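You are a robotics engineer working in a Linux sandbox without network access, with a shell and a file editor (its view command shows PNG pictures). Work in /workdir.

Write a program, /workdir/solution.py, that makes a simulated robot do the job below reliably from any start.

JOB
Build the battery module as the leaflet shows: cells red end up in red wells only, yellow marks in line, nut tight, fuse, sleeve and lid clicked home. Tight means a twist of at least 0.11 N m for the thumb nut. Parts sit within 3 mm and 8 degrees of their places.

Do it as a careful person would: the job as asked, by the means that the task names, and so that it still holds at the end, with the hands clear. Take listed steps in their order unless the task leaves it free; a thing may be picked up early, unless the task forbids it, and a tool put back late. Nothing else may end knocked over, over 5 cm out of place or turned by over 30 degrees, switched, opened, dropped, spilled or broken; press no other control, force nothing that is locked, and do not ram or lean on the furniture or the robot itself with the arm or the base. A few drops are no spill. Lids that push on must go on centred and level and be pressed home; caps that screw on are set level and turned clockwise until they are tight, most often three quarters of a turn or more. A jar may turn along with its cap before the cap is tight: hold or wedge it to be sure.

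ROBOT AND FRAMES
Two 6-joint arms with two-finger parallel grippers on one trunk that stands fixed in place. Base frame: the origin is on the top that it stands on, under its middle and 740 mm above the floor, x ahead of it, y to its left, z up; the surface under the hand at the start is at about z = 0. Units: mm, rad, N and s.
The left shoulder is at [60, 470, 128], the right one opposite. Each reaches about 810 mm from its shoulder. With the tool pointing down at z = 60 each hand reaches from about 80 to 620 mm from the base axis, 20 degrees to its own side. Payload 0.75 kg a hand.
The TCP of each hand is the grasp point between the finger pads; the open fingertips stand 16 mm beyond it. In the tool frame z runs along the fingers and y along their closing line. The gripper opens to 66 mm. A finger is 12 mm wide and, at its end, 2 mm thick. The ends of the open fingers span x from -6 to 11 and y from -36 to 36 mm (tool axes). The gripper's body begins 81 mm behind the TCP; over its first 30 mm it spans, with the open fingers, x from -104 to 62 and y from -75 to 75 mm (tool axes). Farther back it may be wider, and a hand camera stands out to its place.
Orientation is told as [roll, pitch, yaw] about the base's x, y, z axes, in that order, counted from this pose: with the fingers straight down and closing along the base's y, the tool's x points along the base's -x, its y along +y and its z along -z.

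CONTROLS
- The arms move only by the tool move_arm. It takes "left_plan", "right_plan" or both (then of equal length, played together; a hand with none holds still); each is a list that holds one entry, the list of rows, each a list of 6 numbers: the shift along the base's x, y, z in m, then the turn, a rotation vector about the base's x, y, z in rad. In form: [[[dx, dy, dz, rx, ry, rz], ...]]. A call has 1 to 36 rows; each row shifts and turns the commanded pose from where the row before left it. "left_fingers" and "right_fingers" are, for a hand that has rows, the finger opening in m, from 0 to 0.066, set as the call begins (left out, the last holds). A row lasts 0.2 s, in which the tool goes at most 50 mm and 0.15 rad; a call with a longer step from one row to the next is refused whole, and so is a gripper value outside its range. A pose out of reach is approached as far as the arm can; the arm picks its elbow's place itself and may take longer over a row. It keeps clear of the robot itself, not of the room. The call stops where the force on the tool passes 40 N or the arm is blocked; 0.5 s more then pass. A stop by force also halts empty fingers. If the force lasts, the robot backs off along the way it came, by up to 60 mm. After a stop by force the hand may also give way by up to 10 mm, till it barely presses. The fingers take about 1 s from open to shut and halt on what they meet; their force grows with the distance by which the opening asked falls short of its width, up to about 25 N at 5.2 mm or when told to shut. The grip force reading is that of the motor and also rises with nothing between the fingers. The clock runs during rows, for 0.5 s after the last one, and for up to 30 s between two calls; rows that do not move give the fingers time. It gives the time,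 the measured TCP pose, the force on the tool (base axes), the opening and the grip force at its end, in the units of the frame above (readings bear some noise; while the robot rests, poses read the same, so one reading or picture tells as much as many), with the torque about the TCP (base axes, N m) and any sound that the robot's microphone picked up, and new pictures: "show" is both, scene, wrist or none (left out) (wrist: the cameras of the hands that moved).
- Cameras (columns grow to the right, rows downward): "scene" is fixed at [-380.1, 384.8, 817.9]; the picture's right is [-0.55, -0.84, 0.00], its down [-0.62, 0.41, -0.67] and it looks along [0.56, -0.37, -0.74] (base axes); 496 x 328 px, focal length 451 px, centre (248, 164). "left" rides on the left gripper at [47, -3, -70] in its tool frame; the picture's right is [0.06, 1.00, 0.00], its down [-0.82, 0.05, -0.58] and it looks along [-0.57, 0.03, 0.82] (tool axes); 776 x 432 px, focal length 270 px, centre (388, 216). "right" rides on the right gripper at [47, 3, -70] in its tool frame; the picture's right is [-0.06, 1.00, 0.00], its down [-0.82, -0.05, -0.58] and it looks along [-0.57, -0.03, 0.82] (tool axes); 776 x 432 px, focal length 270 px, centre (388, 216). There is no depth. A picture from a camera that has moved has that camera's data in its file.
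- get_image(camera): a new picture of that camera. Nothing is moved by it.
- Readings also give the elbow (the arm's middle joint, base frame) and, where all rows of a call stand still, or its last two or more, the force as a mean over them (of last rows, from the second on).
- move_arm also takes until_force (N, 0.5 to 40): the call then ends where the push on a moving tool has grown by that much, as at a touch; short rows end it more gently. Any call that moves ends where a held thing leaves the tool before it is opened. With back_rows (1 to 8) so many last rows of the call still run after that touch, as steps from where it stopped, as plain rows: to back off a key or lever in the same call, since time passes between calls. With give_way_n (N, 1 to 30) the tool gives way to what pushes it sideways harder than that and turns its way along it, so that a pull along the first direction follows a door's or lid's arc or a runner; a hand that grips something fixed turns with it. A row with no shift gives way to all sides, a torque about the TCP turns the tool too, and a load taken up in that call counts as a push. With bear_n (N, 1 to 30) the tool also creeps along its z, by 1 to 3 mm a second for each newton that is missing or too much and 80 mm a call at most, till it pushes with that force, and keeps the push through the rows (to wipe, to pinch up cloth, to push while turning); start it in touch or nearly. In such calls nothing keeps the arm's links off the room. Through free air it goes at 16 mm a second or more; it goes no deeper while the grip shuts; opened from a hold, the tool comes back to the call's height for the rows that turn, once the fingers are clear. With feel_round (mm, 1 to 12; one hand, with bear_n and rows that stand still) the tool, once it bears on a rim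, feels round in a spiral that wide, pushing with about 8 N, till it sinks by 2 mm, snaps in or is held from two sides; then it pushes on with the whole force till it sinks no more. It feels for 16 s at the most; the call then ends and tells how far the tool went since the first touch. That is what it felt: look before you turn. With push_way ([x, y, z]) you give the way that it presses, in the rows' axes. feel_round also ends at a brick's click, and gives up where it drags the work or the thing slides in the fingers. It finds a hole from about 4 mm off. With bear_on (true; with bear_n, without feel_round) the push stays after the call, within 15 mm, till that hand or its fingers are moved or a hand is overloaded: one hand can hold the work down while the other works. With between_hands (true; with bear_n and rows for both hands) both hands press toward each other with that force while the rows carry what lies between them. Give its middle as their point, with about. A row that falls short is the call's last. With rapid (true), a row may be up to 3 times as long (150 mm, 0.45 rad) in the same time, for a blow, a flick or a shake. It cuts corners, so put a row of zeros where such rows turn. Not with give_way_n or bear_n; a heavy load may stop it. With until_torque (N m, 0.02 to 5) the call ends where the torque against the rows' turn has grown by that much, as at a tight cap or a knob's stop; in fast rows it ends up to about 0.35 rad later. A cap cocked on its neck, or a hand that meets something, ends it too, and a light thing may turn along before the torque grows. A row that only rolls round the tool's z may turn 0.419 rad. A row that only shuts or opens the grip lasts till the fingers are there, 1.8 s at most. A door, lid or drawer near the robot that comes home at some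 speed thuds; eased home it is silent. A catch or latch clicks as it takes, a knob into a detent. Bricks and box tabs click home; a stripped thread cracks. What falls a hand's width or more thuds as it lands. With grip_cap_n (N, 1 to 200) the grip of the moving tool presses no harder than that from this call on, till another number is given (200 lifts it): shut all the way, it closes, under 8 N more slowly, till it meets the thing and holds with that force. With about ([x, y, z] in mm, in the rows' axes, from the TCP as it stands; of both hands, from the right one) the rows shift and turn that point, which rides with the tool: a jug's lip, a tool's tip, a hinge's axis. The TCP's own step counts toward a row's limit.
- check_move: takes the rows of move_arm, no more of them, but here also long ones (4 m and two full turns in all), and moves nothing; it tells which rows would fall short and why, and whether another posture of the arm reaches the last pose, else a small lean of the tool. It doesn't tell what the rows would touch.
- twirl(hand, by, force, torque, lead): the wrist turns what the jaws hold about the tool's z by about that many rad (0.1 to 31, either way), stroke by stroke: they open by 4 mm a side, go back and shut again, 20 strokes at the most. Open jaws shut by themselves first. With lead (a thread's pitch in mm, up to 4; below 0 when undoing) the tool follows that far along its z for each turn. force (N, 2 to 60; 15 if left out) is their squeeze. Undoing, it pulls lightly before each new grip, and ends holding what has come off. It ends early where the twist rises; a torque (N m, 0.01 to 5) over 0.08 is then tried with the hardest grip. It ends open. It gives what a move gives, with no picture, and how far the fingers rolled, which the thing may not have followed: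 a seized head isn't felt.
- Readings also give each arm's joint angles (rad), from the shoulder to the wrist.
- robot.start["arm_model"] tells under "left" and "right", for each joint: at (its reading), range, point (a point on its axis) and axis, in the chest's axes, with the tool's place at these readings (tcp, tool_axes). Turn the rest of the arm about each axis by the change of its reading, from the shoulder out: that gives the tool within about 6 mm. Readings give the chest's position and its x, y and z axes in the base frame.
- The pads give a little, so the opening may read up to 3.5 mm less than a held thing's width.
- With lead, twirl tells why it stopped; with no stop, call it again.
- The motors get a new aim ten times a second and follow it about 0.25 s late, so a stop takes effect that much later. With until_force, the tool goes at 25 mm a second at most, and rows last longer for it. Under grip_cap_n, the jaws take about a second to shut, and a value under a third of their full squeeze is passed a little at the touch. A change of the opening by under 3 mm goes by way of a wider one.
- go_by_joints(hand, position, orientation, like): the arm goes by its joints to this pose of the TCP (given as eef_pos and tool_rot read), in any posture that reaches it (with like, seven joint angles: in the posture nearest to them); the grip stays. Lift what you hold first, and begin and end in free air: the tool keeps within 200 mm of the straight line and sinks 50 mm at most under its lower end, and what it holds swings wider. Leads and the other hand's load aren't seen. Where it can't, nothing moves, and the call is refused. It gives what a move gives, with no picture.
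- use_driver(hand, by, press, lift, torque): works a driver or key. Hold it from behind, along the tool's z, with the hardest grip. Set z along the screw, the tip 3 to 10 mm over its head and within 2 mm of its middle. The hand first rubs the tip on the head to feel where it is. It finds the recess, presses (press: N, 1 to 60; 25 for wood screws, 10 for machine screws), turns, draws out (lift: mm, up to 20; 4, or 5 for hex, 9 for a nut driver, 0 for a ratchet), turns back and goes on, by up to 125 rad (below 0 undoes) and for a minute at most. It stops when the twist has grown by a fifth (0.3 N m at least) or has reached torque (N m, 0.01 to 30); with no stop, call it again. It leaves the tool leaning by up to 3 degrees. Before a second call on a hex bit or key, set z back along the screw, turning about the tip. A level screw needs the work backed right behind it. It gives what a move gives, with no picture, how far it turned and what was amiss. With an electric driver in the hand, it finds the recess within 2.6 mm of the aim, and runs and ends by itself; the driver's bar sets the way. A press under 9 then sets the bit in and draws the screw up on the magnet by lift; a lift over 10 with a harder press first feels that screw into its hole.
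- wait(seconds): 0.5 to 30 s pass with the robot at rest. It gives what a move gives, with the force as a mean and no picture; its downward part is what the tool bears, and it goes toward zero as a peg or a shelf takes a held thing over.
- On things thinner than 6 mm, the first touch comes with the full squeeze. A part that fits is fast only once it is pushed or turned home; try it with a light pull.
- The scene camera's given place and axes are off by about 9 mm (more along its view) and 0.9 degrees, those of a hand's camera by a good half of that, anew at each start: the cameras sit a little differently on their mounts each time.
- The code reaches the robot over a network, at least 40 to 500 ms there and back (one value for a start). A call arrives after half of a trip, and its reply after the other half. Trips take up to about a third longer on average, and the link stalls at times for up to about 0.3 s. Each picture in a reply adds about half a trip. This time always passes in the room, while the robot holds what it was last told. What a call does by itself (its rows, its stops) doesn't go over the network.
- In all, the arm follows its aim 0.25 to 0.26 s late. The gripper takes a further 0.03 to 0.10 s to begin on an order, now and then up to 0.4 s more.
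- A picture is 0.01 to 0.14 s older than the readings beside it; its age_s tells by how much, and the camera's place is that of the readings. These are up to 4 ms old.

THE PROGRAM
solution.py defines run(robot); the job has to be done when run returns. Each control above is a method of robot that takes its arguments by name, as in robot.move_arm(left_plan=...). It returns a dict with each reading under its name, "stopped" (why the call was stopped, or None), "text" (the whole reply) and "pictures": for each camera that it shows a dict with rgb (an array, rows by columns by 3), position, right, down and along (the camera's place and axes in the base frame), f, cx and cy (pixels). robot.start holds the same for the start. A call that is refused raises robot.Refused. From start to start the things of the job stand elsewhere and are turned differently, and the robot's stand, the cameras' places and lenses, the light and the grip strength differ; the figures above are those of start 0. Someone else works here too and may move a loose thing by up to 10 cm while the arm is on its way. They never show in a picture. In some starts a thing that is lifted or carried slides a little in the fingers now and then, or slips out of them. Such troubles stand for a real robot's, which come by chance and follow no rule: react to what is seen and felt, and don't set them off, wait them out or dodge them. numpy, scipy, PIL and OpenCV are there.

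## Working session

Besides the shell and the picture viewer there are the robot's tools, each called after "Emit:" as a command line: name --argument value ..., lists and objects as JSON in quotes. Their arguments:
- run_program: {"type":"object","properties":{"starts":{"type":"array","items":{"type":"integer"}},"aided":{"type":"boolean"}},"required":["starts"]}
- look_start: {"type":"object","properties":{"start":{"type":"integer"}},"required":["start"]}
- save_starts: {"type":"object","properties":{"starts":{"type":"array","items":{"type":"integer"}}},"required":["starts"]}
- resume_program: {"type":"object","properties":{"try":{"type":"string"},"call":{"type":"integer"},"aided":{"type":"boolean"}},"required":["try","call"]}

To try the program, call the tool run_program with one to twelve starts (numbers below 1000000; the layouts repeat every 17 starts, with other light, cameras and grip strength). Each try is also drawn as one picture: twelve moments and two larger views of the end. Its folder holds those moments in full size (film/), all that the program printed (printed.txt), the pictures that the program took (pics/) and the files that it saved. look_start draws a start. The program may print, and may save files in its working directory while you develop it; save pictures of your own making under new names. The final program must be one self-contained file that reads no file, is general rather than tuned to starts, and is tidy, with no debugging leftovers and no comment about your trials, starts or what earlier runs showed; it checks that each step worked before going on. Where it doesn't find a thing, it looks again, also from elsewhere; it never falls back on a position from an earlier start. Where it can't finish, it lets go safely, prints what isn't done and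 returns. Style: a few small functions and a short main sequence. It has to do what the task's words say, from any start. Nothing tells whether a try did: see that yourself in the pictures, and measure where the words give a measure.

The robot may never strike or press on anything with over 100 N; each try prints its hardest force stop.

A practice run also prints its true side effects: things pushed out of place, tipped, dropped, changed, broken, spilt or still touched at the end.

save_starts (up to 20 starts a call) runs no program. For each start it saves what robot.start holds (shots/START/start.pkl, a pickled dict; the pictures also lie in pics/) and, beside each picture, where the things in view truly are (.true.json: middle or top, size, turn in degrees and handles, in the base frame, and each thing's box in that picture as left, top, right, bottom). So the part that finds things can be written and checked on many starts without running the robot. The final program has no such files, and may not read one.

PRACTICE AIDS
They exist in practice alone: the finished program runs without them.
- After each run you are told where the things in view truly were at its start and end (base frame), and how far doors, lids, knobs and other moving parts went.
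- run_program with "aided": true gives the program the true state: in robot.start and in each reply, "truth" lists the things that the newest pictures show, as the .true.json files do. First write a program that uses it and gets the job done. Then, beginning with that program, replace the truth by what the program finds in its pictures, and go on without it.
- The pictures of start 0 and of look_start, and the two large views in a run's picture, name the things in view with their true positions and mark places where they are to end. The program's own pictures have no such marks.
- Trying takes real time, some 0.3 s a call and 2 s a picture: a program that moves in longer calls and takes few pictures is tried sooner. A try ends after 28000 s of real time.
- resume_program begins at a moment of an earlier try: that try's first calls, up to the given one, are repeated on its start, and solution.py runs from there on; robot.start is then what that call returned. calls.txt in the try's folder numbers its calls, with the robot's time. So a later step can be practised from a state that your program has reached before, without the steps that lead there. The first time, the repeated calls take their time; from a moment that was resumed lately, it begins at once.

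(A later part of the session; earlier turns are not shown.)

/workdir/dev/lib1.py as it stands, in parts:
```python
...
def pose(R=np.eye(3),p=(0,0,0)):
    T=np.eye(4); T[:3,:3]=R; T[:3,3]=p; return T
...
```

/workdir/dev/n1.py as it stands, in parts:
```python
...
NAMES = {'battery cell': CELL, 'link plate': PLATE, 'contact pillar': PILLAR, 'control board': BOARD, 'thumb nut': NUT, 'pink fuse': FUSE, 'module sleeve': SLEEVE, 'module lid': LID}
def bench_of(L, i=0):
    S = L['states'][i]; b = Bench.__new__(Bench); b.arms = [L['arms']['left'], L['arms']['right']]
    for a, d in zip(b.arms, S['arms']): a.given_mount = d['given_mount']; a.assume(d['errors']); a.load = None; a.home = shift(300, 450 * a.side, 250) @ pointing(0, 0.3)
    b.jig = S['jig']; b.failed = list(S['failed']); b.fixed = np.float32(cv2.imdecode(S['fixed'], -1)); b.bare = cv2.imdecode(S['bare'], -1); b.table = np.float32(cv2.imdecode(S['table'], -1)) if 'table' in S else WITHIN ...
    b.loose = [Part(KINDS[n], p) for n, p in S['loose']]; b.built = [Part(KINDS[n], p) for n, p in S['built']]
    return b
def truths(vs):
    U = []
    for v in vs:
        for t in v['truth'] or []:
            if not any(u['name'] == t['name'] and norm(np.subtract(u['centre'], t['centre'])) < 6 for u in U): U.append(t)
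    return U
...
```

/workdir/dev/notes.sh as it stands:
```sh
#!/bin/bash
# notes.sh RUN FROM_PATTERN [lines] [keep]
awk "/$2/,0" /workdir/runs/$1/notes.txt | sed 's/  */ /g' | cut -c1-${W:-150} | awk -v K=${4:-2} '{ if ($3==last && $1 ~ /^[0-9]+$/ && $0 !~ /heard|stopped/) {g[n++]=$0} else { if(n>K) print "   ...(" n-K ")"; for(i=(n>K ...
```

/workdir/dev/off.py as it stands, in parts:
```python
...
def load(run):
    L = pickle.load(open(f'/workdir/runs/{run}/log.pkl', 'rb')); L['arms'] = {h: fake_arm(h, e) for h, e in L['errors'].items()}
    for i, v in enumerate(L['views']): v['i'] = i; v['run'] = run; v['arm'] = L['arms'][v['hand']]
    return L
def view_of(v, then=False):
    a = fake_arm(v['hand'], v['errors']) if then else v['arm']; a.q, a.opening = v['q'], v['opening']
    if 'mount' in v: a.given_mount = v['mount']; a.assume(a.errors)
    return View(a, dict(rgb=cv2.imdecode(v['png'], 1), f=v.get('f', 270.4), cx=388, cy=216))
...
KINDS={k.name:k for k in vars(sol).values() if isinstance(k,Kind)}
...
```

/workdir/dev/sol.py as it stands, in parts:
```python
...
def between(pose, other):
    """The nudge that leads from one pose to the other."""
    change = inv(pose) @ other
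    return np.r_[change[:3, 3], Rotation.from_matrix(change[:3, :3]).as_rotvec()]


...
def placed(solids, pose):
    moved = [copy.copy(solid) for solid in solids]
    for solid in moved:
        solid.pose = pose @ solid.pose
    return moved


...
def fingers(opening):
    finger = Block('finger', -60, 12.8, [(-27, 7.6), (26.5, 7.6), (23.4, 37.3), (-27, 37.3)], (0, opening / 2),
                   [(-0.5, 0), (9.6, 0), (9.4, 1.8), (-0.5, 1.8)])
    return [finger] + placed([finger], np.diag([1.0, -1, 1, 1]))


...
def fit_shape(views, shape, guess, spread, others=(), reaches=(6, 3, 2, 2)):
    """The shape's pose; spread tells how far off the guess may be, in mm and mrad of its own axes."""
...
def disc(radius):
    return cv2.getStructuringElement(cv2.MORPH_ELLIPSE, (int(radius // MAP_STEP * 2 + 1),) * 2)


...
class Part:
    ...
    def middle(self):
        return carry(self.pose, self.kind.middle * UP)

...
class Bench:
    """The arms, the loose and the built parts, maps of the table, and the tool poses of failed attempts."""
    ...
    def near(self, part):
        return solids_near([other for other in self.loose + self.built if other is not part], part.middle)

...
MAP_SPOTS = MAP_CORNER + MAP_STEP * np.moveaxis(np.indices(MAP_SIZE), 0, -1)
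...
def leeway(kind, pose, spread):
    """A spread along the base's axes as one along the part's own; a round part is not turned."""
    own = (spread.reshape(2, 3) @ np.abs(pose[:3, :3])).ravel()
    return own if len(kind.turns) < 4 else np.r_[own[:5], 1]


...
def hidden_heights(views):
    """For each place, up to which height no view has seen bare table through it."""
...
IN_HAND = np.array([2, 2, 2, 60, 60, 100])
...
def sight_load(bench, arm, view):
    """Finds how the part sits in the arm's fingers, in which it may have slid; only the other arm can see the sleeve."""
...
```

```bash
cd /workdir/dev && cat > l1.py <<'E'
"""l1.py RUN... : held parts refitted from the logged guess; prints low shares and jumps"""
from n1 import *
TN = {v.name: k for k, v in NAMES.items()}; ALL = collections.defaultdict(list)
for run in sys.argv[1:]:
    L = load(run)
    for v in L['views']:
        if not v['fits'] or v['fits'][0][0] in ('JIG', 'SLEEVE', 'other'): continue
        name, guess, X, share = v['fits'][0]; kind = getattr(sol, name)
        if v['opening'] > max(g.width for g in kind.grips) + 1: continue
        view = view_of(v, True); parts = [Part(KINDS[n], p) for n, p in v['parts']]
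        b = Bench.__new__(Bench); b.built = parts[:2 + int(v['tag'])]; b.loose = parts[2 + int(v['tag']):]
        mine = [p for p in b.loose if p.kind is kind]
        if not mine: continue
        b.loose = [p for p in b.loose if p.kind is not kind or (p.middle[2] < 50 and norm((p.middle - Part(kind, guess).middle)[:2]) > 14)]
        arm = view.arm; arm.load = Part(kind, guess); arm.held = inv(arm.tool) @ guess
        first = fit_shape([view], kind.shape, guess, leeway(kind, guess, IN_HAND), b.near(arm.load) + placed(fingers(arm.opening), arm.tool))
        S = []; _s = sol.seek_shape
        def spy(*a, **k): S.append(_s(*a, **k)); return S[-1]
        sol.seek_shape = spy
        try: sol.sight_load(b, arm, view)
        except Trouble: pass
        sol.seek_shape = _s
        if not S: continue
        d = between(guess, arm.load.pose); ALL[name].append(S[-1].share)
        t = min((t for t in v['truth'] or [] if t['name'] == TN[kind.name]), key=lambda t: norm(arm.load.middle - t['centre']), default=None)
        if S[-1].share < 0.5 or norm(between(first.pose, arm.load.pose)[:3]) > 1.5:
            print(run[1:].replace('_start', '_'), v['i'], name, f'{first.share:.2f} n{first.count} -> {S[-1].share:.2f} n{S[-1].count} jump {norm(d[:3]):.1f} {np.degrees(norm(d[3:])):.0f}deg',
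                  t and (arm.load.middle - t['centre']).round(), t and (Part(kind, first.pose).middle - t['centre']).round(), t and f"tilt {np.degrees(np.arccos(np.clip(arm.load.pose[2,2],-1,1))):.0f} first {np.degrees(np.arccos(np.clip(first.pose[2,2],-1,1))):.0f} true {t['tilt']}", flush=True)
for k, s in ALL.items(): print(k, len(s), np.percentile(s, [2, 10, 50]).round(2).tolist())
E
export OMP_NUM_THREADS=1; (python l1.py 025_start{18,19,20,22,23,24} 024_start{21,25,18,19,20,23} > ../tmp/o1.txt &  python l1.py 025_start{27,28,29,30,31,32} 024_start{26,33,28,30,31} > ../tmp/o2.txt; wait); wc -l ../tmp/o?.txt; cat ../tmp/o1.txt ../tmp/o2.txt | sed 's/  */ /g' | head -130
```

```text
  61 ../tmp/o1.txt
  42 ../tmp/o2.txt
 103 total
25_18 125 PILLAR 0.47 n8 -> 0.47 n8 jump 0.6 1deg [4. 1. 6.] [4. 1. 6.] tilt 179 first 179 true 82
25_19 35 CELL 0.48 n44 -> 0.48 n44 jump 0.4 0deg [4. 3. 0.] [4. 3. 0.] tilt 0 first 0 true 0
25_19 89 PILLAR 0.45 n15 -> 0.45 n15 jump 0.6 1deg [14. -9. -1.] [14. -9. -1.] tilt 2 first 2 true 170
25_19 101 PILLAR 0.39 n7 -> 0.39 n7 jump 0.8 0deg [ 8. 2. -8.] [ 8. 2. -8.] tilt 1 first 1 true 148
25_19 103 PILLAR 0.41 n7 -> 0.48 n11 jump 11.6 13deg [ 16. 1. -16.] [ 8. 1. -9.] tilt 13 first 0 true 149
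25_19 104 PILLAR 0.50 n10 -> 0.58 n14 jump 7.8 2deg [ 13. 2. -15.] [ 8. 2. -9.] tilt 3 first 1 true 149
25_19 105 PILLAR 0.50 n9 -> 0.60 n12 jump 8.1 8deg [ 10. 2. -14.] [ 6. 1. -7.] tilt 8 first 0 true 161
25_19 128 NUT 0.52 n17 -> 0.58 n22 jump 2.3 6deg [5. 1. 5.] [5. 1. 4.] tilt 5 first 1 true 1
25_20 95 PILLAR 0.20 n4 -> 0.78 n18 jump 4.0 5deg [ 2. 0. -1.] [ 2. -3. 1.] tilt 6 first 2 true 2
25_22 75 CELL 0.36 n24 -> 0.36 n24 jump 0.8 0deg [10. 3. 3.] [10. 3. 3.] tilt 92 first 92 true 86
25_22 76 CELL 0.36 n24 -> 0.41 n31 jump 9.1 7deg [ 7. 2. -0.] [ 3. -0. 1.] tilt 7 first 1 true 6
25_23 56 CELL 0.57 n52 -> 0.81 n73 jump 4.0 1deg [-2. -5. 0.] [-1. -4. -2.] tilt 0 first 1 true 0
25_23 57 CELL 0.16 n15 -> 0.22 n20 jump 0.0 0deg [ -1. -3. -18.] [ -1. -3. -18.] tilt 0 first 1 true 23
25_23 58 CELL 0.11 n10 -> 0.22 n20 jump 0.0 0deg [ -1. -4. -17.] [ -1. -4. -17.] tilt 0 first 1 true 25
25_23 59 CELL 0.14 n13 -> 0.20 n19 jump 0.0 0deg [ -1. -1. -21.] [ -1. 0. -22.] tilt 2 first 3 true 52
25_23 60 CELL 0.07 n7 -> 0.07 n7 jump 0.0 0deg [ -1. -1. -21.] [ -1. -1. -20.] tilt 2 first 2 true 55
25_23 61 CELL 0.06 n5 -> 0.06 n5 jump 0.0 0deg [ -0. -1. -21.] [ -1. -0. -21.] tilt 3 first 4 true 54
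25_23 62 CELL 0.07 n6 -> 0.07 n6 jump 0.0 0deg [ -1. -1. -21.] [ -2. -0. -20.] tilt 3 first 4 true 54
25_23 63 CELL 0.09 n8 -> 0.09 n8 jump 0.0 0deg [ -1. -1. -21.] [ -2. -1. -20.] tilt 3 first 3 true 54
25_23 64 CELL 0.02 n2 -> 0.08 n7 jump 0.0 0deg [ -1. -1. -21.] [ -2. -0. -20.] tilt 3 first 4 true 54
25_23 65 CELL 0.02 n2 -> 0.08 n7 jump 0.0 0deg [ -1. -2. -21.] [ -2. -1. -21.] tilt 4 first 4 true 54
25_23 66 CELL 0.04 n4 -> 0.04 n4 jump 0.0 0deg [ -1. -1. -21.] [ -1. -0. -21.] tilt 3 first 4 true 55
25_23 67 CELL 0.02 n2 -> 0.08 n7 jump 0.0 0deg [ -1. -1. -21.] [ 0. 1. -20.] tilt 3 first 4 true 55
25_23 68 CELL 0.01 n1 -> 0.07 n7 jump 0.0 0deg [ -1. -1. -20.] [ -1. -1. -20.] tilt 3 first 3 true 55
25_23 69 CELL 0.04 n4 -> 0.10 n9 jump 0.0 0deg [ -1. -1. -21.] [ -0. 1. -20.] tilt 4 first 4 true 56
25_23 70 CELL 0.06 n5 -> 0.06 n5 jump 0.0 0deg [ -1. -1. -21.] [ -1. -0. -21.] tilt 4 first 4 true 56
25_23 71 CELL 0.01 n1 -> 0.08 n7 jump 0.0 0deg [ -1. -1. -21.] [ -0. -2. -21.] tilt 3 first 3 true 56
25_23 72 CELL 0.06 n5 -> 0.06 n5 jump 0.0 0deg [ -1. -1. -21.] [ -1. 0. -20.] tilt 3 first 3 true 56
25_23 73 CELL 0.02 n2 -> 0.08 n6 jump 0.0 0deg [ -1. -1. -21.] [ -2. 0. -21.] tilt 4 first 4 true 56
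25_23 74 CELL 0.05 n4 -> 0.05 n4 jump 0.0 0deg [ -1. -2. -21.] [ -1. -1. -21.] tilt 4 first 3 true 56
25_23 75 CELL 0.05 n5 -> 0.05 n5 jump 0.0 0deg [ -1. -1. -21.] [ -2. 1. -20.] tilt 3 first 5 true 56
25_23 76 CELL 0.06 n5 -> 0.06 n5 jump 0.0 0deg [ -1. -1. -21.] [ -1. -0. -20.] tilt 3 first 3 true 57
25_23 77 CELL 0.04 n4 -> 0.04 n4 jump 0.0 0deg [ -1. -1. -21.] [ -4. -1. -21.] tilt 3 first 2 true 60
25_23 78 CELL 0.04 n4 -> 0.09 n9 jump 0.0 0deg [ -1. -1. -21.] [ -3. -2. -22.] tilt 4 first 3 true 60
25_23 79 CELL 0.03 n3 -> 0.03 n3 jump 0.0 0deg [ -1. -1. -21.] [ -2. -2. -22.] tilt 4 first 4 true 60
25_23 80 CELL 0.05 n5 -> 0.05 n5 jump 0.0 0deg [ -1. -1. -21.] [ -3. -2. -22.] tilt 4 first 4 true 60
25_24 67 CELL 0.44 n29 -> 0.78 n51 jump 3.6 2deg [2. 5. 2.] [1. 6. 4.] tilt 179 first 177 true 179
25_24 135 FUSE 0.51 n20 -> 0.57 n23 jump 1.6 4deg [ 2. 1. -0.] [2. 1. 0.] tilt 5 first 1 true 2
25_24 136 FUSE 0.49 n19 -> 0.49 n19 jump 0.7 1deg [2. 0. 0.] [2. 0. 0.] tilt 1 first 1 true 5
25_24 138 FUSE 0.47 n19 -> 0.47 n19 jump 0.2 0deg [2. 1. 0.] [2. 1. 0.] tilt 0 first 0 true 2
25_24 139 FUSE 0.49 n20 -> 0.49 n20 jump 0.2 0deg [2. 0. 0.] [2. 0. 0.] tilt 1 first 1 true 3
25_24 140 FUSE 0.45 n18 -> 0.45 n18 jump 0.2 1deg [2. 0. 1.] [2. 0. 1.] tilt 0 first 0 true 2
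25_24 146 FUSE 0.46 n19 -> 0.46 n19 jump 0.3 1deg [2. 0. 0.] [2. 0. 0.] tilt 0 first 0 true 3
24_21 147 FUSE 0.45 n22 -> 0.45 n22 jump 0.2 1deg [ 6. 5. -1.] [ 6. 5. -1.] tilt 1 first 1 true 3
24_21 148 FUSE 0.53 n25 -> 0.61 n30 jump 3.3 3deg [ 7. 3. -2.] [ 7. 5. -0.] tilt 2 first 1 true 4
24_21 150 FUSE 0.48 n22 -> 0.48 n22 jump 0.4 1deg [ 6. 3. -0.] [ 6. 3. -0.] tilt 0 first 0 true 2
24_21 159 FUSE 0.47 n22 -> 0.62 n30 jump 3.0 2deg [ 7. 3. -2.] [ 7. 5. -0.] tilt 2 first 1 true 0
24_18 54 CELL 0.23 n24 -> 0.75 n73 jump 8.8 1deg [ 6. 3. -1.] [6. 2. 8.] tilt 0 first 1 true 0
24_18 82 PLATE 0.41 n92 -> 0.41 n92 jump 0.9 1deg [ 3. 3. -12.] [ 3. 3. -12.] tilt 2 first 2 true 2
24_18 83 PLATE 0.44 n101 -> 0.44 n101 jump 0.3 5deg [ 4. 2. -13.] [ 4. 2. -13.] tilt 0 first 0 true 0
24_18 84 PLATE 0.42 n100 -> 0.42 n100 jump 0.1 0deg [ 4. 1. -12.] [ 4. 1. -12.] tilt 1 first 1 true 1
24_18 85 PLATE 0.43 n101 -> 0.43 n101 jump 0.1 1deg [ 4. 1. -12.] [ 4. 1. -12.] tilt 0 first 0 true 1
24_19 34 CELL 0.48 n40 -> 0.48 n40 jump 0.8 1deg [4. 3. 1.] [4. 3. 1.] tilt 0 first 0 true 1
24_19 101 PILLAR 0.65 n17 -> 0.79 n22 jump 1.3 1deg [ 6. 4. -0.] [ 5. 2. -0.] tilt 178 first 179 true 3
CELL 371 [0.06, 0.58, 0.74]
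PLATE 44 [0.42, 0.7, 0.82]
PILLAR 117 [0.47, 0.69, 0.77]
BOARD 104 [0.81, 0.83, 0.89]
NUT 48 [0.51, 0.54, 0.72]
FUSE 119 [0.47, 0.53, 0.68]
LID 26 [0.72, 0.72, 0.77]
25_27 33 CELL 0.49 n39 -> 0.49 n39 jump 0.1 0deg [-4. 3. 0.] [-4. 3. 0.] tilt 0 first 0 true 0
25_27 137 FUSE 0.68 n23 -> 0.74 n25 jump 3.8 8deg [-5. -2. 2.] [-4. -1. 1.] tilt 7 first 0 true 2
25_27 140 FUSE 0.67 n29 -> 0.73 n33 jump 5.6 3deg [-5. -1. -4.] [-3. -2. -1.] tilt 2 first 1 true 1
25_27 141 FUSE 0.36 n14 -> 0.63 n24 jump 4.9 2deg [-3. -1. -1.] [-3. 1. -5.] tilt 2 first 1 true 3
25_27 143 FUSE 0.69 n24 -> 0.74 n31 jump 1.7 1deg [-4. -3. 1.] [-4. -2. 0.] tilt 1 first 1 true 1
25_28 53 CELL 0.19 n19 -> 0.81 n86 jump 8.5 1deg [-4. 3. -0.] [-5. 4. 7.] tilt 1 first 1 true 1
25_28 139 LID 0.43 n35 -> 0.81 n70 jump 5.8 1deg [-5. -1. 2.] [-5. 2. 6.] tilt 2 first 1 true 2
25_30 53 CELL 0.64 n48 -> 0.70 n50 jump 2.4 3deg [-0. 4. -3.] [-1. 3. -1.] tilt 179 first 179 true 179
25_30 58 CELL 0.40 n44 -> 0.40 n44 jump 0.4 1deg [4. 4. 1.] [4. 4. 1.] tilt 0 first 0 true 1
25_30 107 CELL 0.40 n43 -> 0.40 n43 jump 0.8 2deg [ 0. 3. -0.] [ 0. 3. -0.] tilt 3 first 3 true 2
25_30 108 CELL 0.44 n48 -> 0.50 n54 jump 2.4 2deg [ 0. 0. -0.] [ 0. 1. -3.] tilt 91 first 90 true 92
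25_30 127 CELL 0.49 n44 -> 0.49 n44 jump 0.4 0deg [3. 3. 0.] [3. 3. 0.] tilt 179 first 179 true 178
25_30 173 PILLAR 0.47 n7 -> 0.53 n8 jump 2.3 5deg [-0. -0. -2.] [ 1. -0. -0.] tilt 5 first 1 true 3
25_30 192 FUSE 0.69 n27 -> 0.79 n31 jump 2.4 3deg [ 1. -3. 2.] [ 1. -0. 1.] tilt 3 first 1 true 2
25_31 89 PILLAR 0.68 n13 -> 0.74 n14 jump 4.6 5deg [-2. -3. -4.] [-0. -4. 1.] tilt 5 first 0 true 0
25_32 82 PLATE 0.40 n87 -> 0.40 n87 jump 0.7 1deg [ -0. 0. -13.] [ -0. 0. -13.] tilt 1 first 1 true 2
25_32 83 PLATE 0.48 n110 -> 0.48 n110 jump 0.2 1deg [ 1. -0. -13.] [ 1. -0. -13.] tilt 1 first 1 true 0
25_32 84 PLATE 0.49 n108 -> 0.49 n108 jump 0.1 1deg [ 1. -1. -13.] [ 1. -1. -13.] tilt 1 first 1 true 0
25_32 85 PLATE 0.47 n107 -> 0.47 n107 jump 0.2 0deg [ 2. -1. -13.] [ 2. -1. -13.] tilt 1 first 1 true 0
25_32 97 PILLAR 0.37 n7 -> 0.67 n16 jump 12.7 0deg [ 3. 0. -17.] [-0. -2. -5.] tilt 1 first 3 true 2
25_32 174 NUT 0.46 n22 -> 0.46 n22 jump 1.7 1deg [180. 590. 18.] [180. 590. 18.] tilt 2 first 2 true 0
25_32 175 NUT 0.28 n13 -> 0.28 n13 jump 0.0 0deg [ 95. 344. 155.] [ 94. 345. 155.] tilt 1 first 2 true 0
25_32 176 NUT 0.20 n9 -> 0.29 n14 jump 0.0 0deg [ 96. 347. 144.] [ 95. 348. 144.] tilt 0 first 2 true 0
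25_32 177 NUT 0.15 n7 -> 0.33 n16 jump 0.0 0deg [ 97. 348. 136.] [ 97. 349. 135.] tilt 0 first 0 true 0
25_32 178 NUT 0.21 n10 -> 0.35 n17 jump 0.0 0deg [ 95. 348. 145.] [ 95. 348. 145.] tilt 0 first 2 true 0
25_32 179 NUT 0.20 n9 -> 0.31 n15 jump 0.0 0deg [ 96. 348. 138.] [ 95. 349. 137.] tilt 0 first 2 true 0
25_32 180 NUT 0.17 n8 -> 0.33 n14 jump 0.0 0deg [ 95. 348. 145.] [ 96. 347. 144.] tilt 0 first 1 true 0
25_32 181 NUT 0.17 n8 -> 0.32 n16 jump 0.0 0deg [ 98. 348. 138.] [ 98. 348. 138.] tilt 0 first 2 true 0
25_32 182 NUT 0.23 n10 -> 0.40 n19 jump 5.6 4deg [ 97. 349. 140.] [ 96. 350. 146.] tilt 4 first 1 true 0
25_32 183 NUT 0.34 n17 -> 0.34 n17 jump 0.0 0deg [ 96. 347. 143.] [ 96. 348. 144.] tilt 1 first 1 true 0
25_32 184 NUT 0.27 n14 -> 0.27 n14 jump 0.0 0deg [ 96. 348. 137.] [ 97. 348. 137.] tilt 0 first 1 true 0
24_26 52 CELL 0.70 n72 -> 0.76 n78 jump 2.7 1deg [ 3. 1. -0.] [3. 2. 0.] tilt 1 first 1 true 2
24_26 131 FUSE 0.68 n30 -> 0.78 n35 jump 5.7 1deg [ 5. 0. -2.] [ 6. -2. 1.] tilt 1 first 3 true 2
24_28 152 NUT 0.23 n10 -> 0.35 n16 jump 0.0 0deg [ 52. 142. -112.] [ 52. 141. -112.] tilt 79 first 79 true 10
24_28 178 NUT 0.44 n18 -> 0.44 n18 jump 1.3 2deg [-70. 2. -93.] [-70. 2. -93.] tilt 10 first 10 true 9
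CELL 367 [0.55, 0.61, 0.74]
PLATE 42 [0.46, 0.74, 0.8]
PILLAR 111 [0.65, 0.73, 0.79]
BOARD 76 [0.74, 0.78, 0.86]
NUT 47 [0.28, 0.33, 0.69]
FUSE 47 [0.54, 0.57, 0.69]
LID 16 [0.68, 0.69, 0.72]
```

```bash
cd /workdir/dev && W=260 ./notes.sh 025_start22 "== step 3" 60 3 | grep -v " fit " | head -40; grep -n "^180\|^ *180" ../runs/025_start22/calls.txt | cut -c1-600
```

```text
== step 3 cell 155
PLAN 155 3.6 1s right cell build [224. 130. 71. -0. -15. 77.] [ 242. -176. 95. -0. -15. 75.]
 156 r travel [224. 127.7 115.9 -0.5 -15. 77. ] F [0.4 1.2 3.5] w 49.6 
 158 r take_hold [223.2 124.6 85.8 -0.6 -14.2 77.1] F [ 6. 21.1 1. ] w 36.6 
 160 r glide [223.9 126.9 79.2 -0.6 -15. 77.3] F [ 3.1 12.2 2.7] w 36.6 
 161 r glide [224.3 125.8 66.9 -0.7 -14.9 77.4] F [ 2.9 14.7 0.8] w 36.6 
 162 r grip [224.3 125.8 66.9 -0.5 -14.9 77.4] F [ 1.1 4.6 -0.1] w 19.6 
 163 r lift [225.3 125.4 98.5 -0.5 -14.8 76.8] F [ -3.7 -17. -5. ] w 19.6 
 165 r travel [236.7 50.3 230.6 -0.5 -14.1 76.8] F [ -5. -13.5 -7. ] w 0.0 {'stopped': 'stopped in row 9 (right hand): the held thing left the tool; the commanded pose is now the measured one', 'stopped in row 9 (right hand)': 'the held thing left the tool; th
TROUBLE 165 stopped in row 9 (right hand): the held thing left the tool; the commanded pose is now the measured one
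 166 r grip [236.3 51.1 231.1 -0.5 -14.2 76.9] F [ -4.8 -15.6 -7.6] w 0.0 
 167 r travel [ 300.2 -448.2 243.8 0. -16.8 -0.1] F [4.5 1.3 4.5] w 0.0 
 168 l glance [ 213.2 155.5 250.4 -0.5 5.9 -130.1] F [-4.2 8.6 -5.3] w 65.9 
   ...(2)
 174 l glance [356.6 283.7 252.3 -0.1 5.9 -98.8] F [ 3.7 -2.3 0.6] w 65.9 
 176 l glance [413.5 463.9 251.5 -0.4 6.1 -67.4] F [-6.2 -0.5 -4.8] w 65.9 
 178 l glance [412.4 463.7 250.8 -0.2 5.6 64.2] F [10.6 0.5 4.5] w 65.9 
 180 l glance [396.9 572.9 254. -1.4 6.9 82.1] F [0.5 0.2 0.9] w 65.9 {'stopped': 'stopped in row 7 (left hand): the arm was blocked (hand on something outside); the commanded pose is now the measured one', 'stopped in row 7 (left hand)': 'the arm was blocked 
TROUBLE 180 stopped in row 7 (left hand): the arm was blocked (hand on something outside); the commanded pose is now the m
 182 l glance [364.6 636.2 252.2 -0.2 5.5 -36.6] F [-3. -9.1 1.3] w 65.9 
   ...(11)
 206 r glance [ 148. -117.2 232.2 -0.2 -16.7 -27.4] F [-1. -8.2 -4.4] w 65.9 
 208 r glance [ 54.9 -205.3 233.5 0.1 -30.6 12.3] F [-3.8 6.4 3.2] w 65.9 
 210 r glance [ 173.5 -272.7 231.6 0.2 -19.7 58.4] F [-0.3 4.9 4.4] w 65.9 
 shows -0.57
 shows -0.54
 shows -0.23
 shows -0.71
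 shows -0.59
 shows -0.5
SURVEY v51..72 25 s sle(385,-317,68) cel(352,116,45/180) cel(356,66,43/180) cel(361,17,42/180) cel(261,175,20/91) pla(169,-285,11) boa(450,-426,19/23) lid(501,-442,9) nut(199,-589,14) pil(433,-153,10) pil(341,-167,10) fus(385,-126,6)
PLAN 211 7.3 10s left cell RELAY [ 283. 199. 25. -21. -44. -116.] [ 245. 17. 68. 0. 45. -150.]
 212 r travel [ 299.4 -449.4 239.5 -0.1 -15.8 0.4] F [-3.1 -0.4 -3.1] w 65.9 
 213 r travel [ 300.1 -450.2 253. 0.2 -17.6 -0.4] F [ 0. 0.7 -4.9] w 65.9 
 214 l travel [ 285.6 197.9 71.6 -20.3 -43.3 -116.4] F [1.8 0.5 3.4] w 50.0 
 216 l take_hold [ 287.2 201.5 37.5 -21. -45.2 -115.8] F [ 1.7 -1.9 3.5] w 37.0 
 218 l glide [ 286.2 204.1 28.1 -21.1 -45.3 -115.8] F [ 0.6 -0.2 4.2] w 37.0 
 219 l glide [ 286.4 203.7 22.4 -21.2 -45.4 -115.7] F [ 0.1 -1.2 3.5] w 37.0 
 220 l glide [ 286.7 203.6 22.1 -21.9 -45.8 -115.2] F [-8.2 4.8 5.1] w 36.3 
 221 l glide [ 286.8 203.6 22.1 -22. -45.8 -115.2] F [-6.9 4.3 8.2] w 36.3 
180:180 342.4 s move_arm
```

```bash
cd /workdir/dev && ls ../runs/025_start22 ../runs/025_start22/film; grep -E "^  (17[0-9]|18[0-9]) " ../runs/025_start22/notes.txt | cut -c1-500 | sed 's/  */ /g' | grep -o "^ 180.*"; python - <<'E'
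from n1 import *
L=load('025_start22'); P=[]
for i in (54,55,56,57,58,59): 
    v=L['views'][i]; print(i, v['call'], v['hand'], v['q'].round(2).tolist()); P.append(cv2.imdecode(v['png'],1)[::-1,::-1,::-1].copy())
for m in L['moves']:
    if 176<=m[0]<=184: print(m[0], m[3].round(2).tolist(), m[4].round(2).tolist())
cv2.imwrite('../tmp/a.png', np.vstack([np.hstack(P[:2]),np.hstack(P[2:4]),np.hstack(P[4:])]))
E
```

```text
../runs/025_start22:
calls.txt
film
film.png
log.pkl
notes.txt
pics
printed.txt
solution.py

../runs/025_start22/film:
00_0s.png
01_44s.png
02_88s.png
03_148s.png
04_213s.png
05_299s.png
06_490s.png
07_679s.png
08_882s.png
09_1040s.png
10_1222s.png
11_1379s.png
 180 l glance [396.9 572.9 254. -1.4 6.9 82.1] F [0.5 0.2 0.9] w 65.9 {'stopped': 'stopped in row 7 (left hand): the arm was blocked (hand on something outside); the commanded pose is now the measured one', 'stopped in row 7 (left hand)': 'the arm was blocked (hand on something outside); the commanded pose is now the measured one'}
54 175 left [-0.57, 0.0, 1.49, -0.0, 1.74, 1.1]
55 177 left [-0.03, 0.03, 1.47, -0.0, 1.75, 1.1]
56 179 left [0.07, 0.02, 1.48, -0.18, 1.73, -1.12]
57 181 left [0.4, 0.02, 1.48, -0.21, 1.74, -1.11]
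58 183 left [0.49, 0.01, 1.49, -0.01, 1.74, 1.08]
59 185 right [1.07, 0.0, 1.51, 0.13, 1.71, 1.11]
176 [-0.02, 0.02, 1.46, -0.0, 1.74, 1.09] [-0.03, 0.03, 1.47, 0.0, 1.75, 1.1]
178 [0.08, 0.0, 1.47, -0.18, 1.74, -1.13] [0.07, 0.02, 1.48, -0.18, 1.73, -1.12]
180 [0.62, 0.02, 1.46, -0.18, 1.74, -1.14] [0.4, 0.02, 1.48, -0.21, 1.74, -1.11]
182 [0.52, 0.02, 1.47, 0.0, 1.74, 1.09] [0.49, 0.01, 1.49, -0.01, 1.74, 1.08]
184 [1.06, -0.01, 1.48, 0.13, 1.73, 1.12] [1.07, 0.0, 1.52, 0.13, 1.71, 1.11]
```

View /workdir/tmp/a.png

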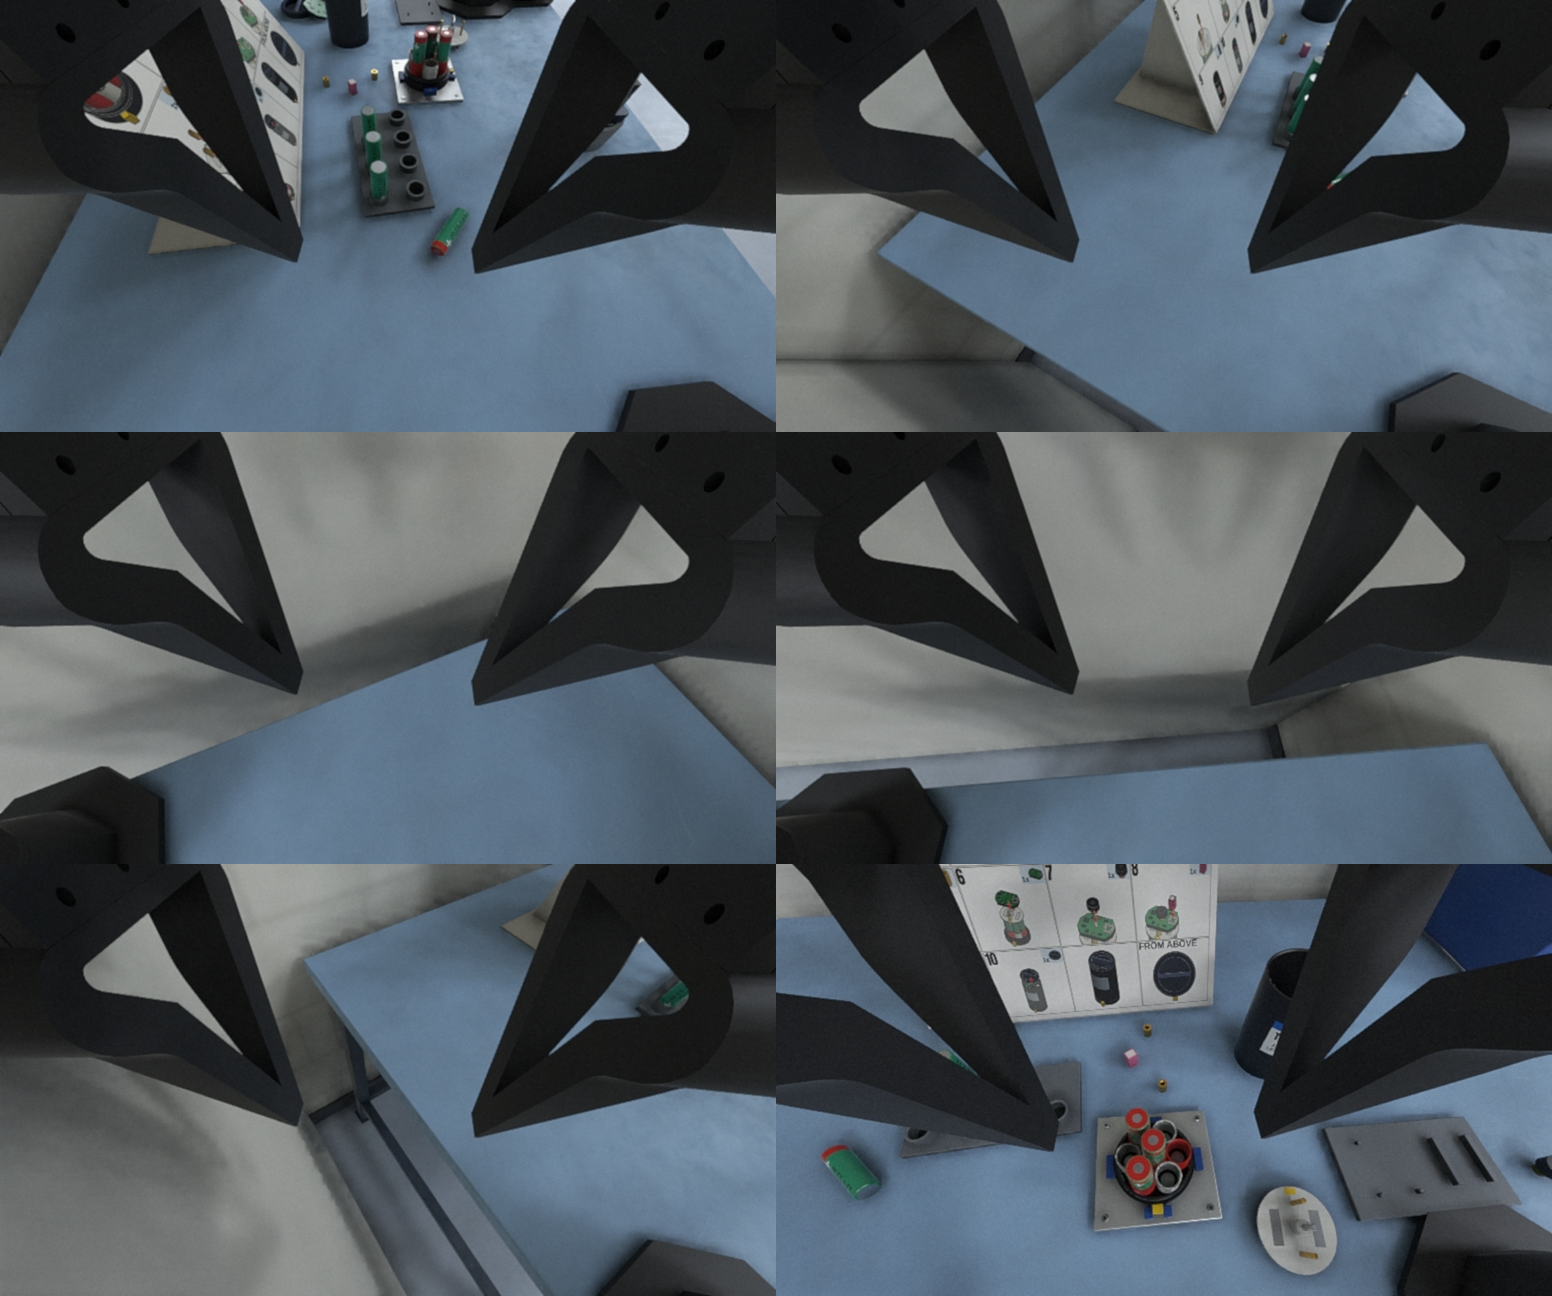

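```bash
cd /workdir/dev && cat > w1.py <<'E'
from n1 import *
import glob
R = {}
for d in sorted(glob.glob('../runs/0[12][0-9]_start*/log.pkl')):
    r = d.split('/')[2]
    if int(r[:3]) >= 12: R[int(r.split('start')[1]) % 17] = r
P = []
for k in sorted(R):
    try: L = load(R[k])
    except Exception as e: print(k, R[k], e); continue
    out = []
    for hand, side in (('left', 1), ('right', -1)):
        V = [view_of(v) for v in L['views'] if v['tag'] == 'cal' and v['hand'] == hand]
        v = max(V, key=lambda v: side * (v.eye[1] + 300 * v.camera[1, 2]))
        bare = cv2.morphologyEx(np.uint8(hidden_heights(V) == 0), cv2.MORPH_OPEN, disc(20)); ys = MAP_SPOTS[..., 1]
        out.append([int((side * ys * bare)[(x + 250) // 2].max()) for x in (250, 400, 550)])
        im = cv2.resize(np.uint8(np.clip(v.image, 0, 255))[::-1, ::-1, ::-1], (258, 144)); cv2.putText(im, f'{k} {hand}', (100, 14), 0, .5, (0, 255, 255)); P.append(im)
    print(k, R[k], out)
P += [0 * P[0]] * (-len(P) % 6)
cv2.imwrite('../tmp/a.png', np.vstack([np.hstack(P[i:i + 6]) for i in range(0, len(P), 6)]))
E
python w1.py; grep -l "blocked" ../runs/0[12]*/notes.txt | xargs grep -h -B1 "TROUBLE.*blocked" | cut -c1-100 | sed 's/  */ /g' | grep -v "^--"
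```

```text
0 024_start0 [[636, 654, 658], [704, 740, 604]]
1 025_start18 [[746, 752, 752], [650, 800, 516]]
2 025_start19 [[670, 754, 754], [650, 650, 648]]
3 025_start20 [[698, 704, 706], [696, 698, 562]]
4 024_start21 [[704, 706, 708], [690, 696, 694]]
5 025_start22 [[580, 584, 562], [774, 800, 714]]
6 025_start23 [[684, 696, 696], [696, 704, 702]]
7 025_start24 [[602, 604, 604], [770, 792, 658]]
8 024_start25 [[692, 700, 700], [696, 702, 698]]
9 024_start26 [[648, 652, 650], [746, 748, 610]]
10 025_start27 [[698, 704, 706], [690, 700, 696]]
11 025_start28 [[650, 650, 650], [718, 748, 616]]
12 025_start29 [[652, 654, 656], [746, 750, 740]]
13 025_start30 [[690, 700, 702], [698, 698, 560]]
14 025_start31 [[636, 648, 648], [738, 754, 622]]
15 025_start32 [[786, 794, 794], [604, 606, 606]]
16 024_start33 [[748, 754, 756], [648, 646, 644]]
 180 l glance [396.9 572.9 254. -1.4 6.9 82.1] F [0.5 0.2 0.9] w 65.9 {'stopped': 'stoppe
TROUBLE 180 stopped in row 7 (left hand): the arm was blocked (hand on something outside); the comma
 412 l travel [ 353.8 25.9 212.6 -170.2 18.7 31.2] F [-1.5 2.5 -0.4] w 19.6 {'stopped'
TROUBLE 412 stopped in row 16 (left hand): the arm was blocked (hand on something outside); the comm
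 414 l travel [ 352.8 29.5 211.1 -171.5 19.5 30. ] F [-1.2 3.2 0.4] w 19.6 {'stopped'
TROUBLE 414 stopped in row 16 (left hand): the arm was blocked (forearm on something outside); the c
 416 l travel [ 354.4 29.5 209.9 -170.7 19.9 31.1] F [ 0.5 0.8 -0.8] w 19.6 {'stopped'
TROUBLE 416 stopped in row 16 (left hand): the arm was blocked (forearm on something outside); the c
 418 l travel [ 353.4 31. 211.3 -171.6 19.8 30.8] F [-1.6 2.4 0.2] w 19.6 {'stopped'
TROUBLE 418 stopped in row 17 (left hand): the arm was blocked (hand on something outside); the comm
 420 l travel [ 346.3 33.3 249. -176.8 20.1 27.9] F [ 3.3 -5.1 -1.1] w 19.6 {'stopped'
TROUBLE 420 stopped in row 16 (left hand): the arm was blocked (hand on something outside); the comm
 422 l travel [ 353.2 27.9 210.5 -171. 19.3 29.6] F [-1.6 4.6 2.2] w 19.6 {'stopped'
TROUBLE 422 stopped in row 14 (left hand): the arm was blocked (forearm on something outside); the c
 424 l travel [ 352.6 30.7 211.6 -171.8 19.6 30.4] F [-0.2 1.1 0.8] w 19.6 {'stopped'
TROUBLE 424 stopped in row 17 (left hand): the arm was blocked (hand on something outside); the comm
 426 l travel [ 355.1 31.1 213.5 -171.7 19.9 30.9] F [-1.5 1.1 -0.3] w 19.6 {'stopped'
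TROUBLE 426 stopped in row 16 (left hand): the arm was blocked (hand on something outside); the comm
 428 l travel [ 356. 30.2 214.7 -171.7 19.7 30.7] F [-1.2 1.8 0.6] w 19.6 {'stopped'
TROUBLE 428 stopped in row 16 (left hand): the arm was blocked (hand on something outside); the comm
 430 l travel [ 354.6 31.2 211.5 -171.6 19.8 30.6] F [-2.3 1.9 0.1] w 19.6 {'stopped'
TROUBLE 430 stopped in row 16 (left hand): the arm was blocked (hand on something outside); the comm
 432 l travel [ 353.4 31.1 211.8 -172.2 19.8 29.6] F [-3.5 5.3 1.6] w 19.6 {'stopped'
TROUBLE 432 stopped in row 17 (left hand): the arm was blocked (hand on something outside); the comm
 434 l travel [ 351.5 25.9 211.1 -171.8 19. 25.8] F [-1.4 3.5 0.8] w 19.6 {'stopped'
TROUBLE 434 stopped in row 17 (left hand): the arm was blocked (forearm on something outside); the c
```

View /workdir/tmp/a.png

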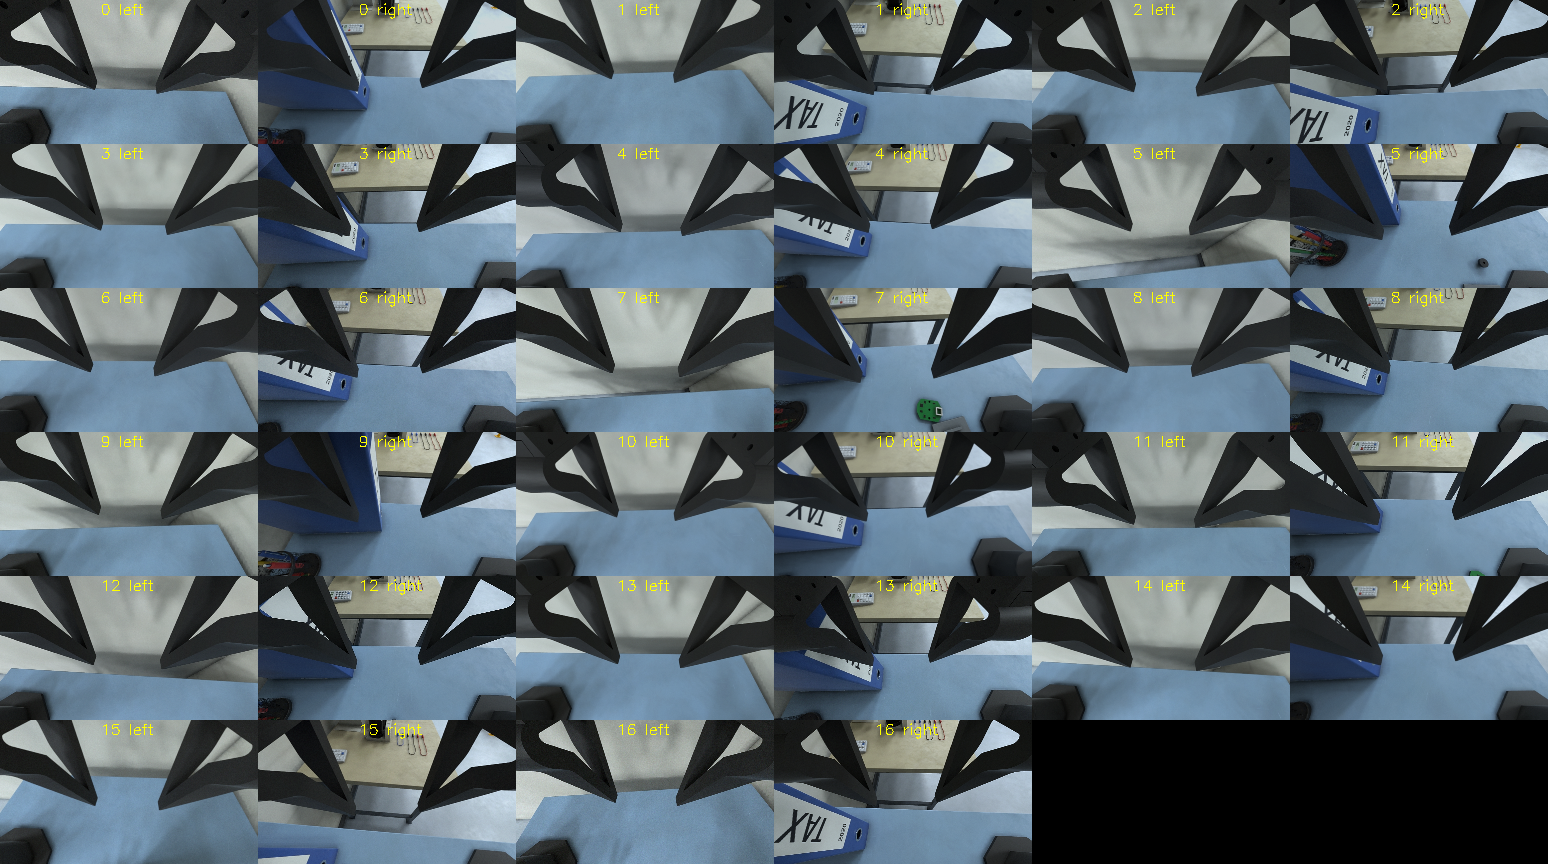

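```bash
cd /workdir/dev && cat > w2.py <<'E'
from n1 import *
for r in '024_start0 025_start18 025_start19 025_start20 024_start21 025_start22 025_start23 025_start24 024_start25 024_start26 025_start27 025_start28 025_start29 025_start30 025_start31 025_start32 024_start33'.split():
    L = load(r); b = bench_of(L); T = truths([v for v in L['views'] if v['tag'] == 'cal'])
    S = MAP_SPOTS[(b.fixed > 230) & (MAP_SPOTS[..., 0] > 200)]
    parts = np.array([t['centre'] for t in T if t['name'] in NAMES])
    print(int(r[9:]) % 17, [int(norm(S - (60, y), axis=1).min()) for y in (470, -470)], 'parts y', parts[:, 1].min(), parts[:, 1].max(), 'x', parts[:,0].min(), parts[:,0].max(), [(t['name'], t['centre'], t.get('size'), t['yaw']) for t in T if 'bind' in t['name'] or 'fold' in t['name']])
print({t['name'] for t in T})
E
python w2.py
```

```text
0 [519, 453] parts y -422.0 278.0 x 76.0 443.0 [('ring binder', [610.0, -650.0, 159.0], [78.0, 285.0, 318.0], -88.0)]
1 [588, 459] parts y -370.0 301.0 x 106.0 386.0 [('ring binder', [660.0, -550.0, 159.0], [78.0, 285.0, 318.0], -88.0)]
2 [588, 471] parts y -324.0 366.0 x 92.0 488.0 [('ring binder', [660.0, -550.0, 159.0], [78.0, 285.0, 318.0], -88.0)]
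3 [519, 425] parts y -373.0 311.0 x 28.0 440.0 [('ring binder', [610.0, -600.0, 159.0], [78.0, 285.0, 318.0], -88.0)]
4 [600, 475] parts y -396.0 324.0 x 78.0 494.0 [('ring binder', [660.0, -600.0, 159.0], [78.0, 285.0, 318.0], -88.0)]
5 [606, 591] parts y -589.0 130.0 x 71.0 493.0 [('ring binder', [610.0, -750.0, 159.0], [78.0, 285.0, 318.0], -88.0)]
6 [610, 464] parts y -443.0 297.0 x 130.0 482.0 [('ring binder', [660.0, -600.0, 159.0], [78.0, 285.0, 318.0], -88.0)]
7 [566, 504] parts y -549.0 224.0 x 47.0 455.0 [('ring binder', [660.0, -700.0, 159.0], [78.0, 285.0, 318.0], -88.0)]
8 [628, 467] parts y -322.0 282.0 x 112.0 531.0 [('ring binder', [660.0, -600.0, 159.0], [78.0, 285.0, 318.0], -88.0)]
9 [554, 535] parts y -487.0 264.0 x -36.0 403.0 [('ring binder', [559.0, -663.0, 160.0], [78.0, 285.0, 318.0], -85.0), ('ring binder', [558.0, -655.0, 159.0], [78.0, 285.0, 318.0], -85.0)]
10 [645, 467] parts y -363.0 329.0 x 88.0 441.0 [('ring binder', [660.0, -600.0, 159.0], [78.0, 285.0, 318.0], -88.0)]
11 [672, 480] parts y -478.0 236.0 x 107.0 511.0 [('ring binder', [660.0, -650.0, 159.0], [78.0, 285.0, 318.0], -88.0)]
12 [600, 485] parts y -494.0 289.0 x 90.0 475.0 [('ring binder', [660.0, -650.0, 159.0], [78.0, 285.0, 318.0], -88.0)]
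13 [548, 426] parts y -338.0 293.0 x 112.0 460.0 [('ring binder', [610.0, -600.0, 159.0], [78.0, 285.0, 318.0], -88.0)]
14 [632, 482] parts y -366.0 316.0 x 128.0 585.0 [('ring binder', [660.0, -650.0, 159.0], [78.0, 285.0, 318.0], -88.0)]
15 [479, 455] parts y -254.0 442.0 x 54.0 462.0 [('ring binder', [660.0, -500.0, 159.0], [78.0, 285.0, 318.0], -88.0)]
16 [538, 466] parts y -364.0 451.0 x 156.0 455.0 [('ring binder', [660.0, -550.0, 159.0], [78.0, 285.0, 318.0], -88.0)]
{'thumb nut', 'control board', 'parts board', 'module sleeve', 'cell board', 'ring binder', 'battery cell', 'pink fuse', 'contact pillar', 'module lid', 'link plate', 'module foot'}
```

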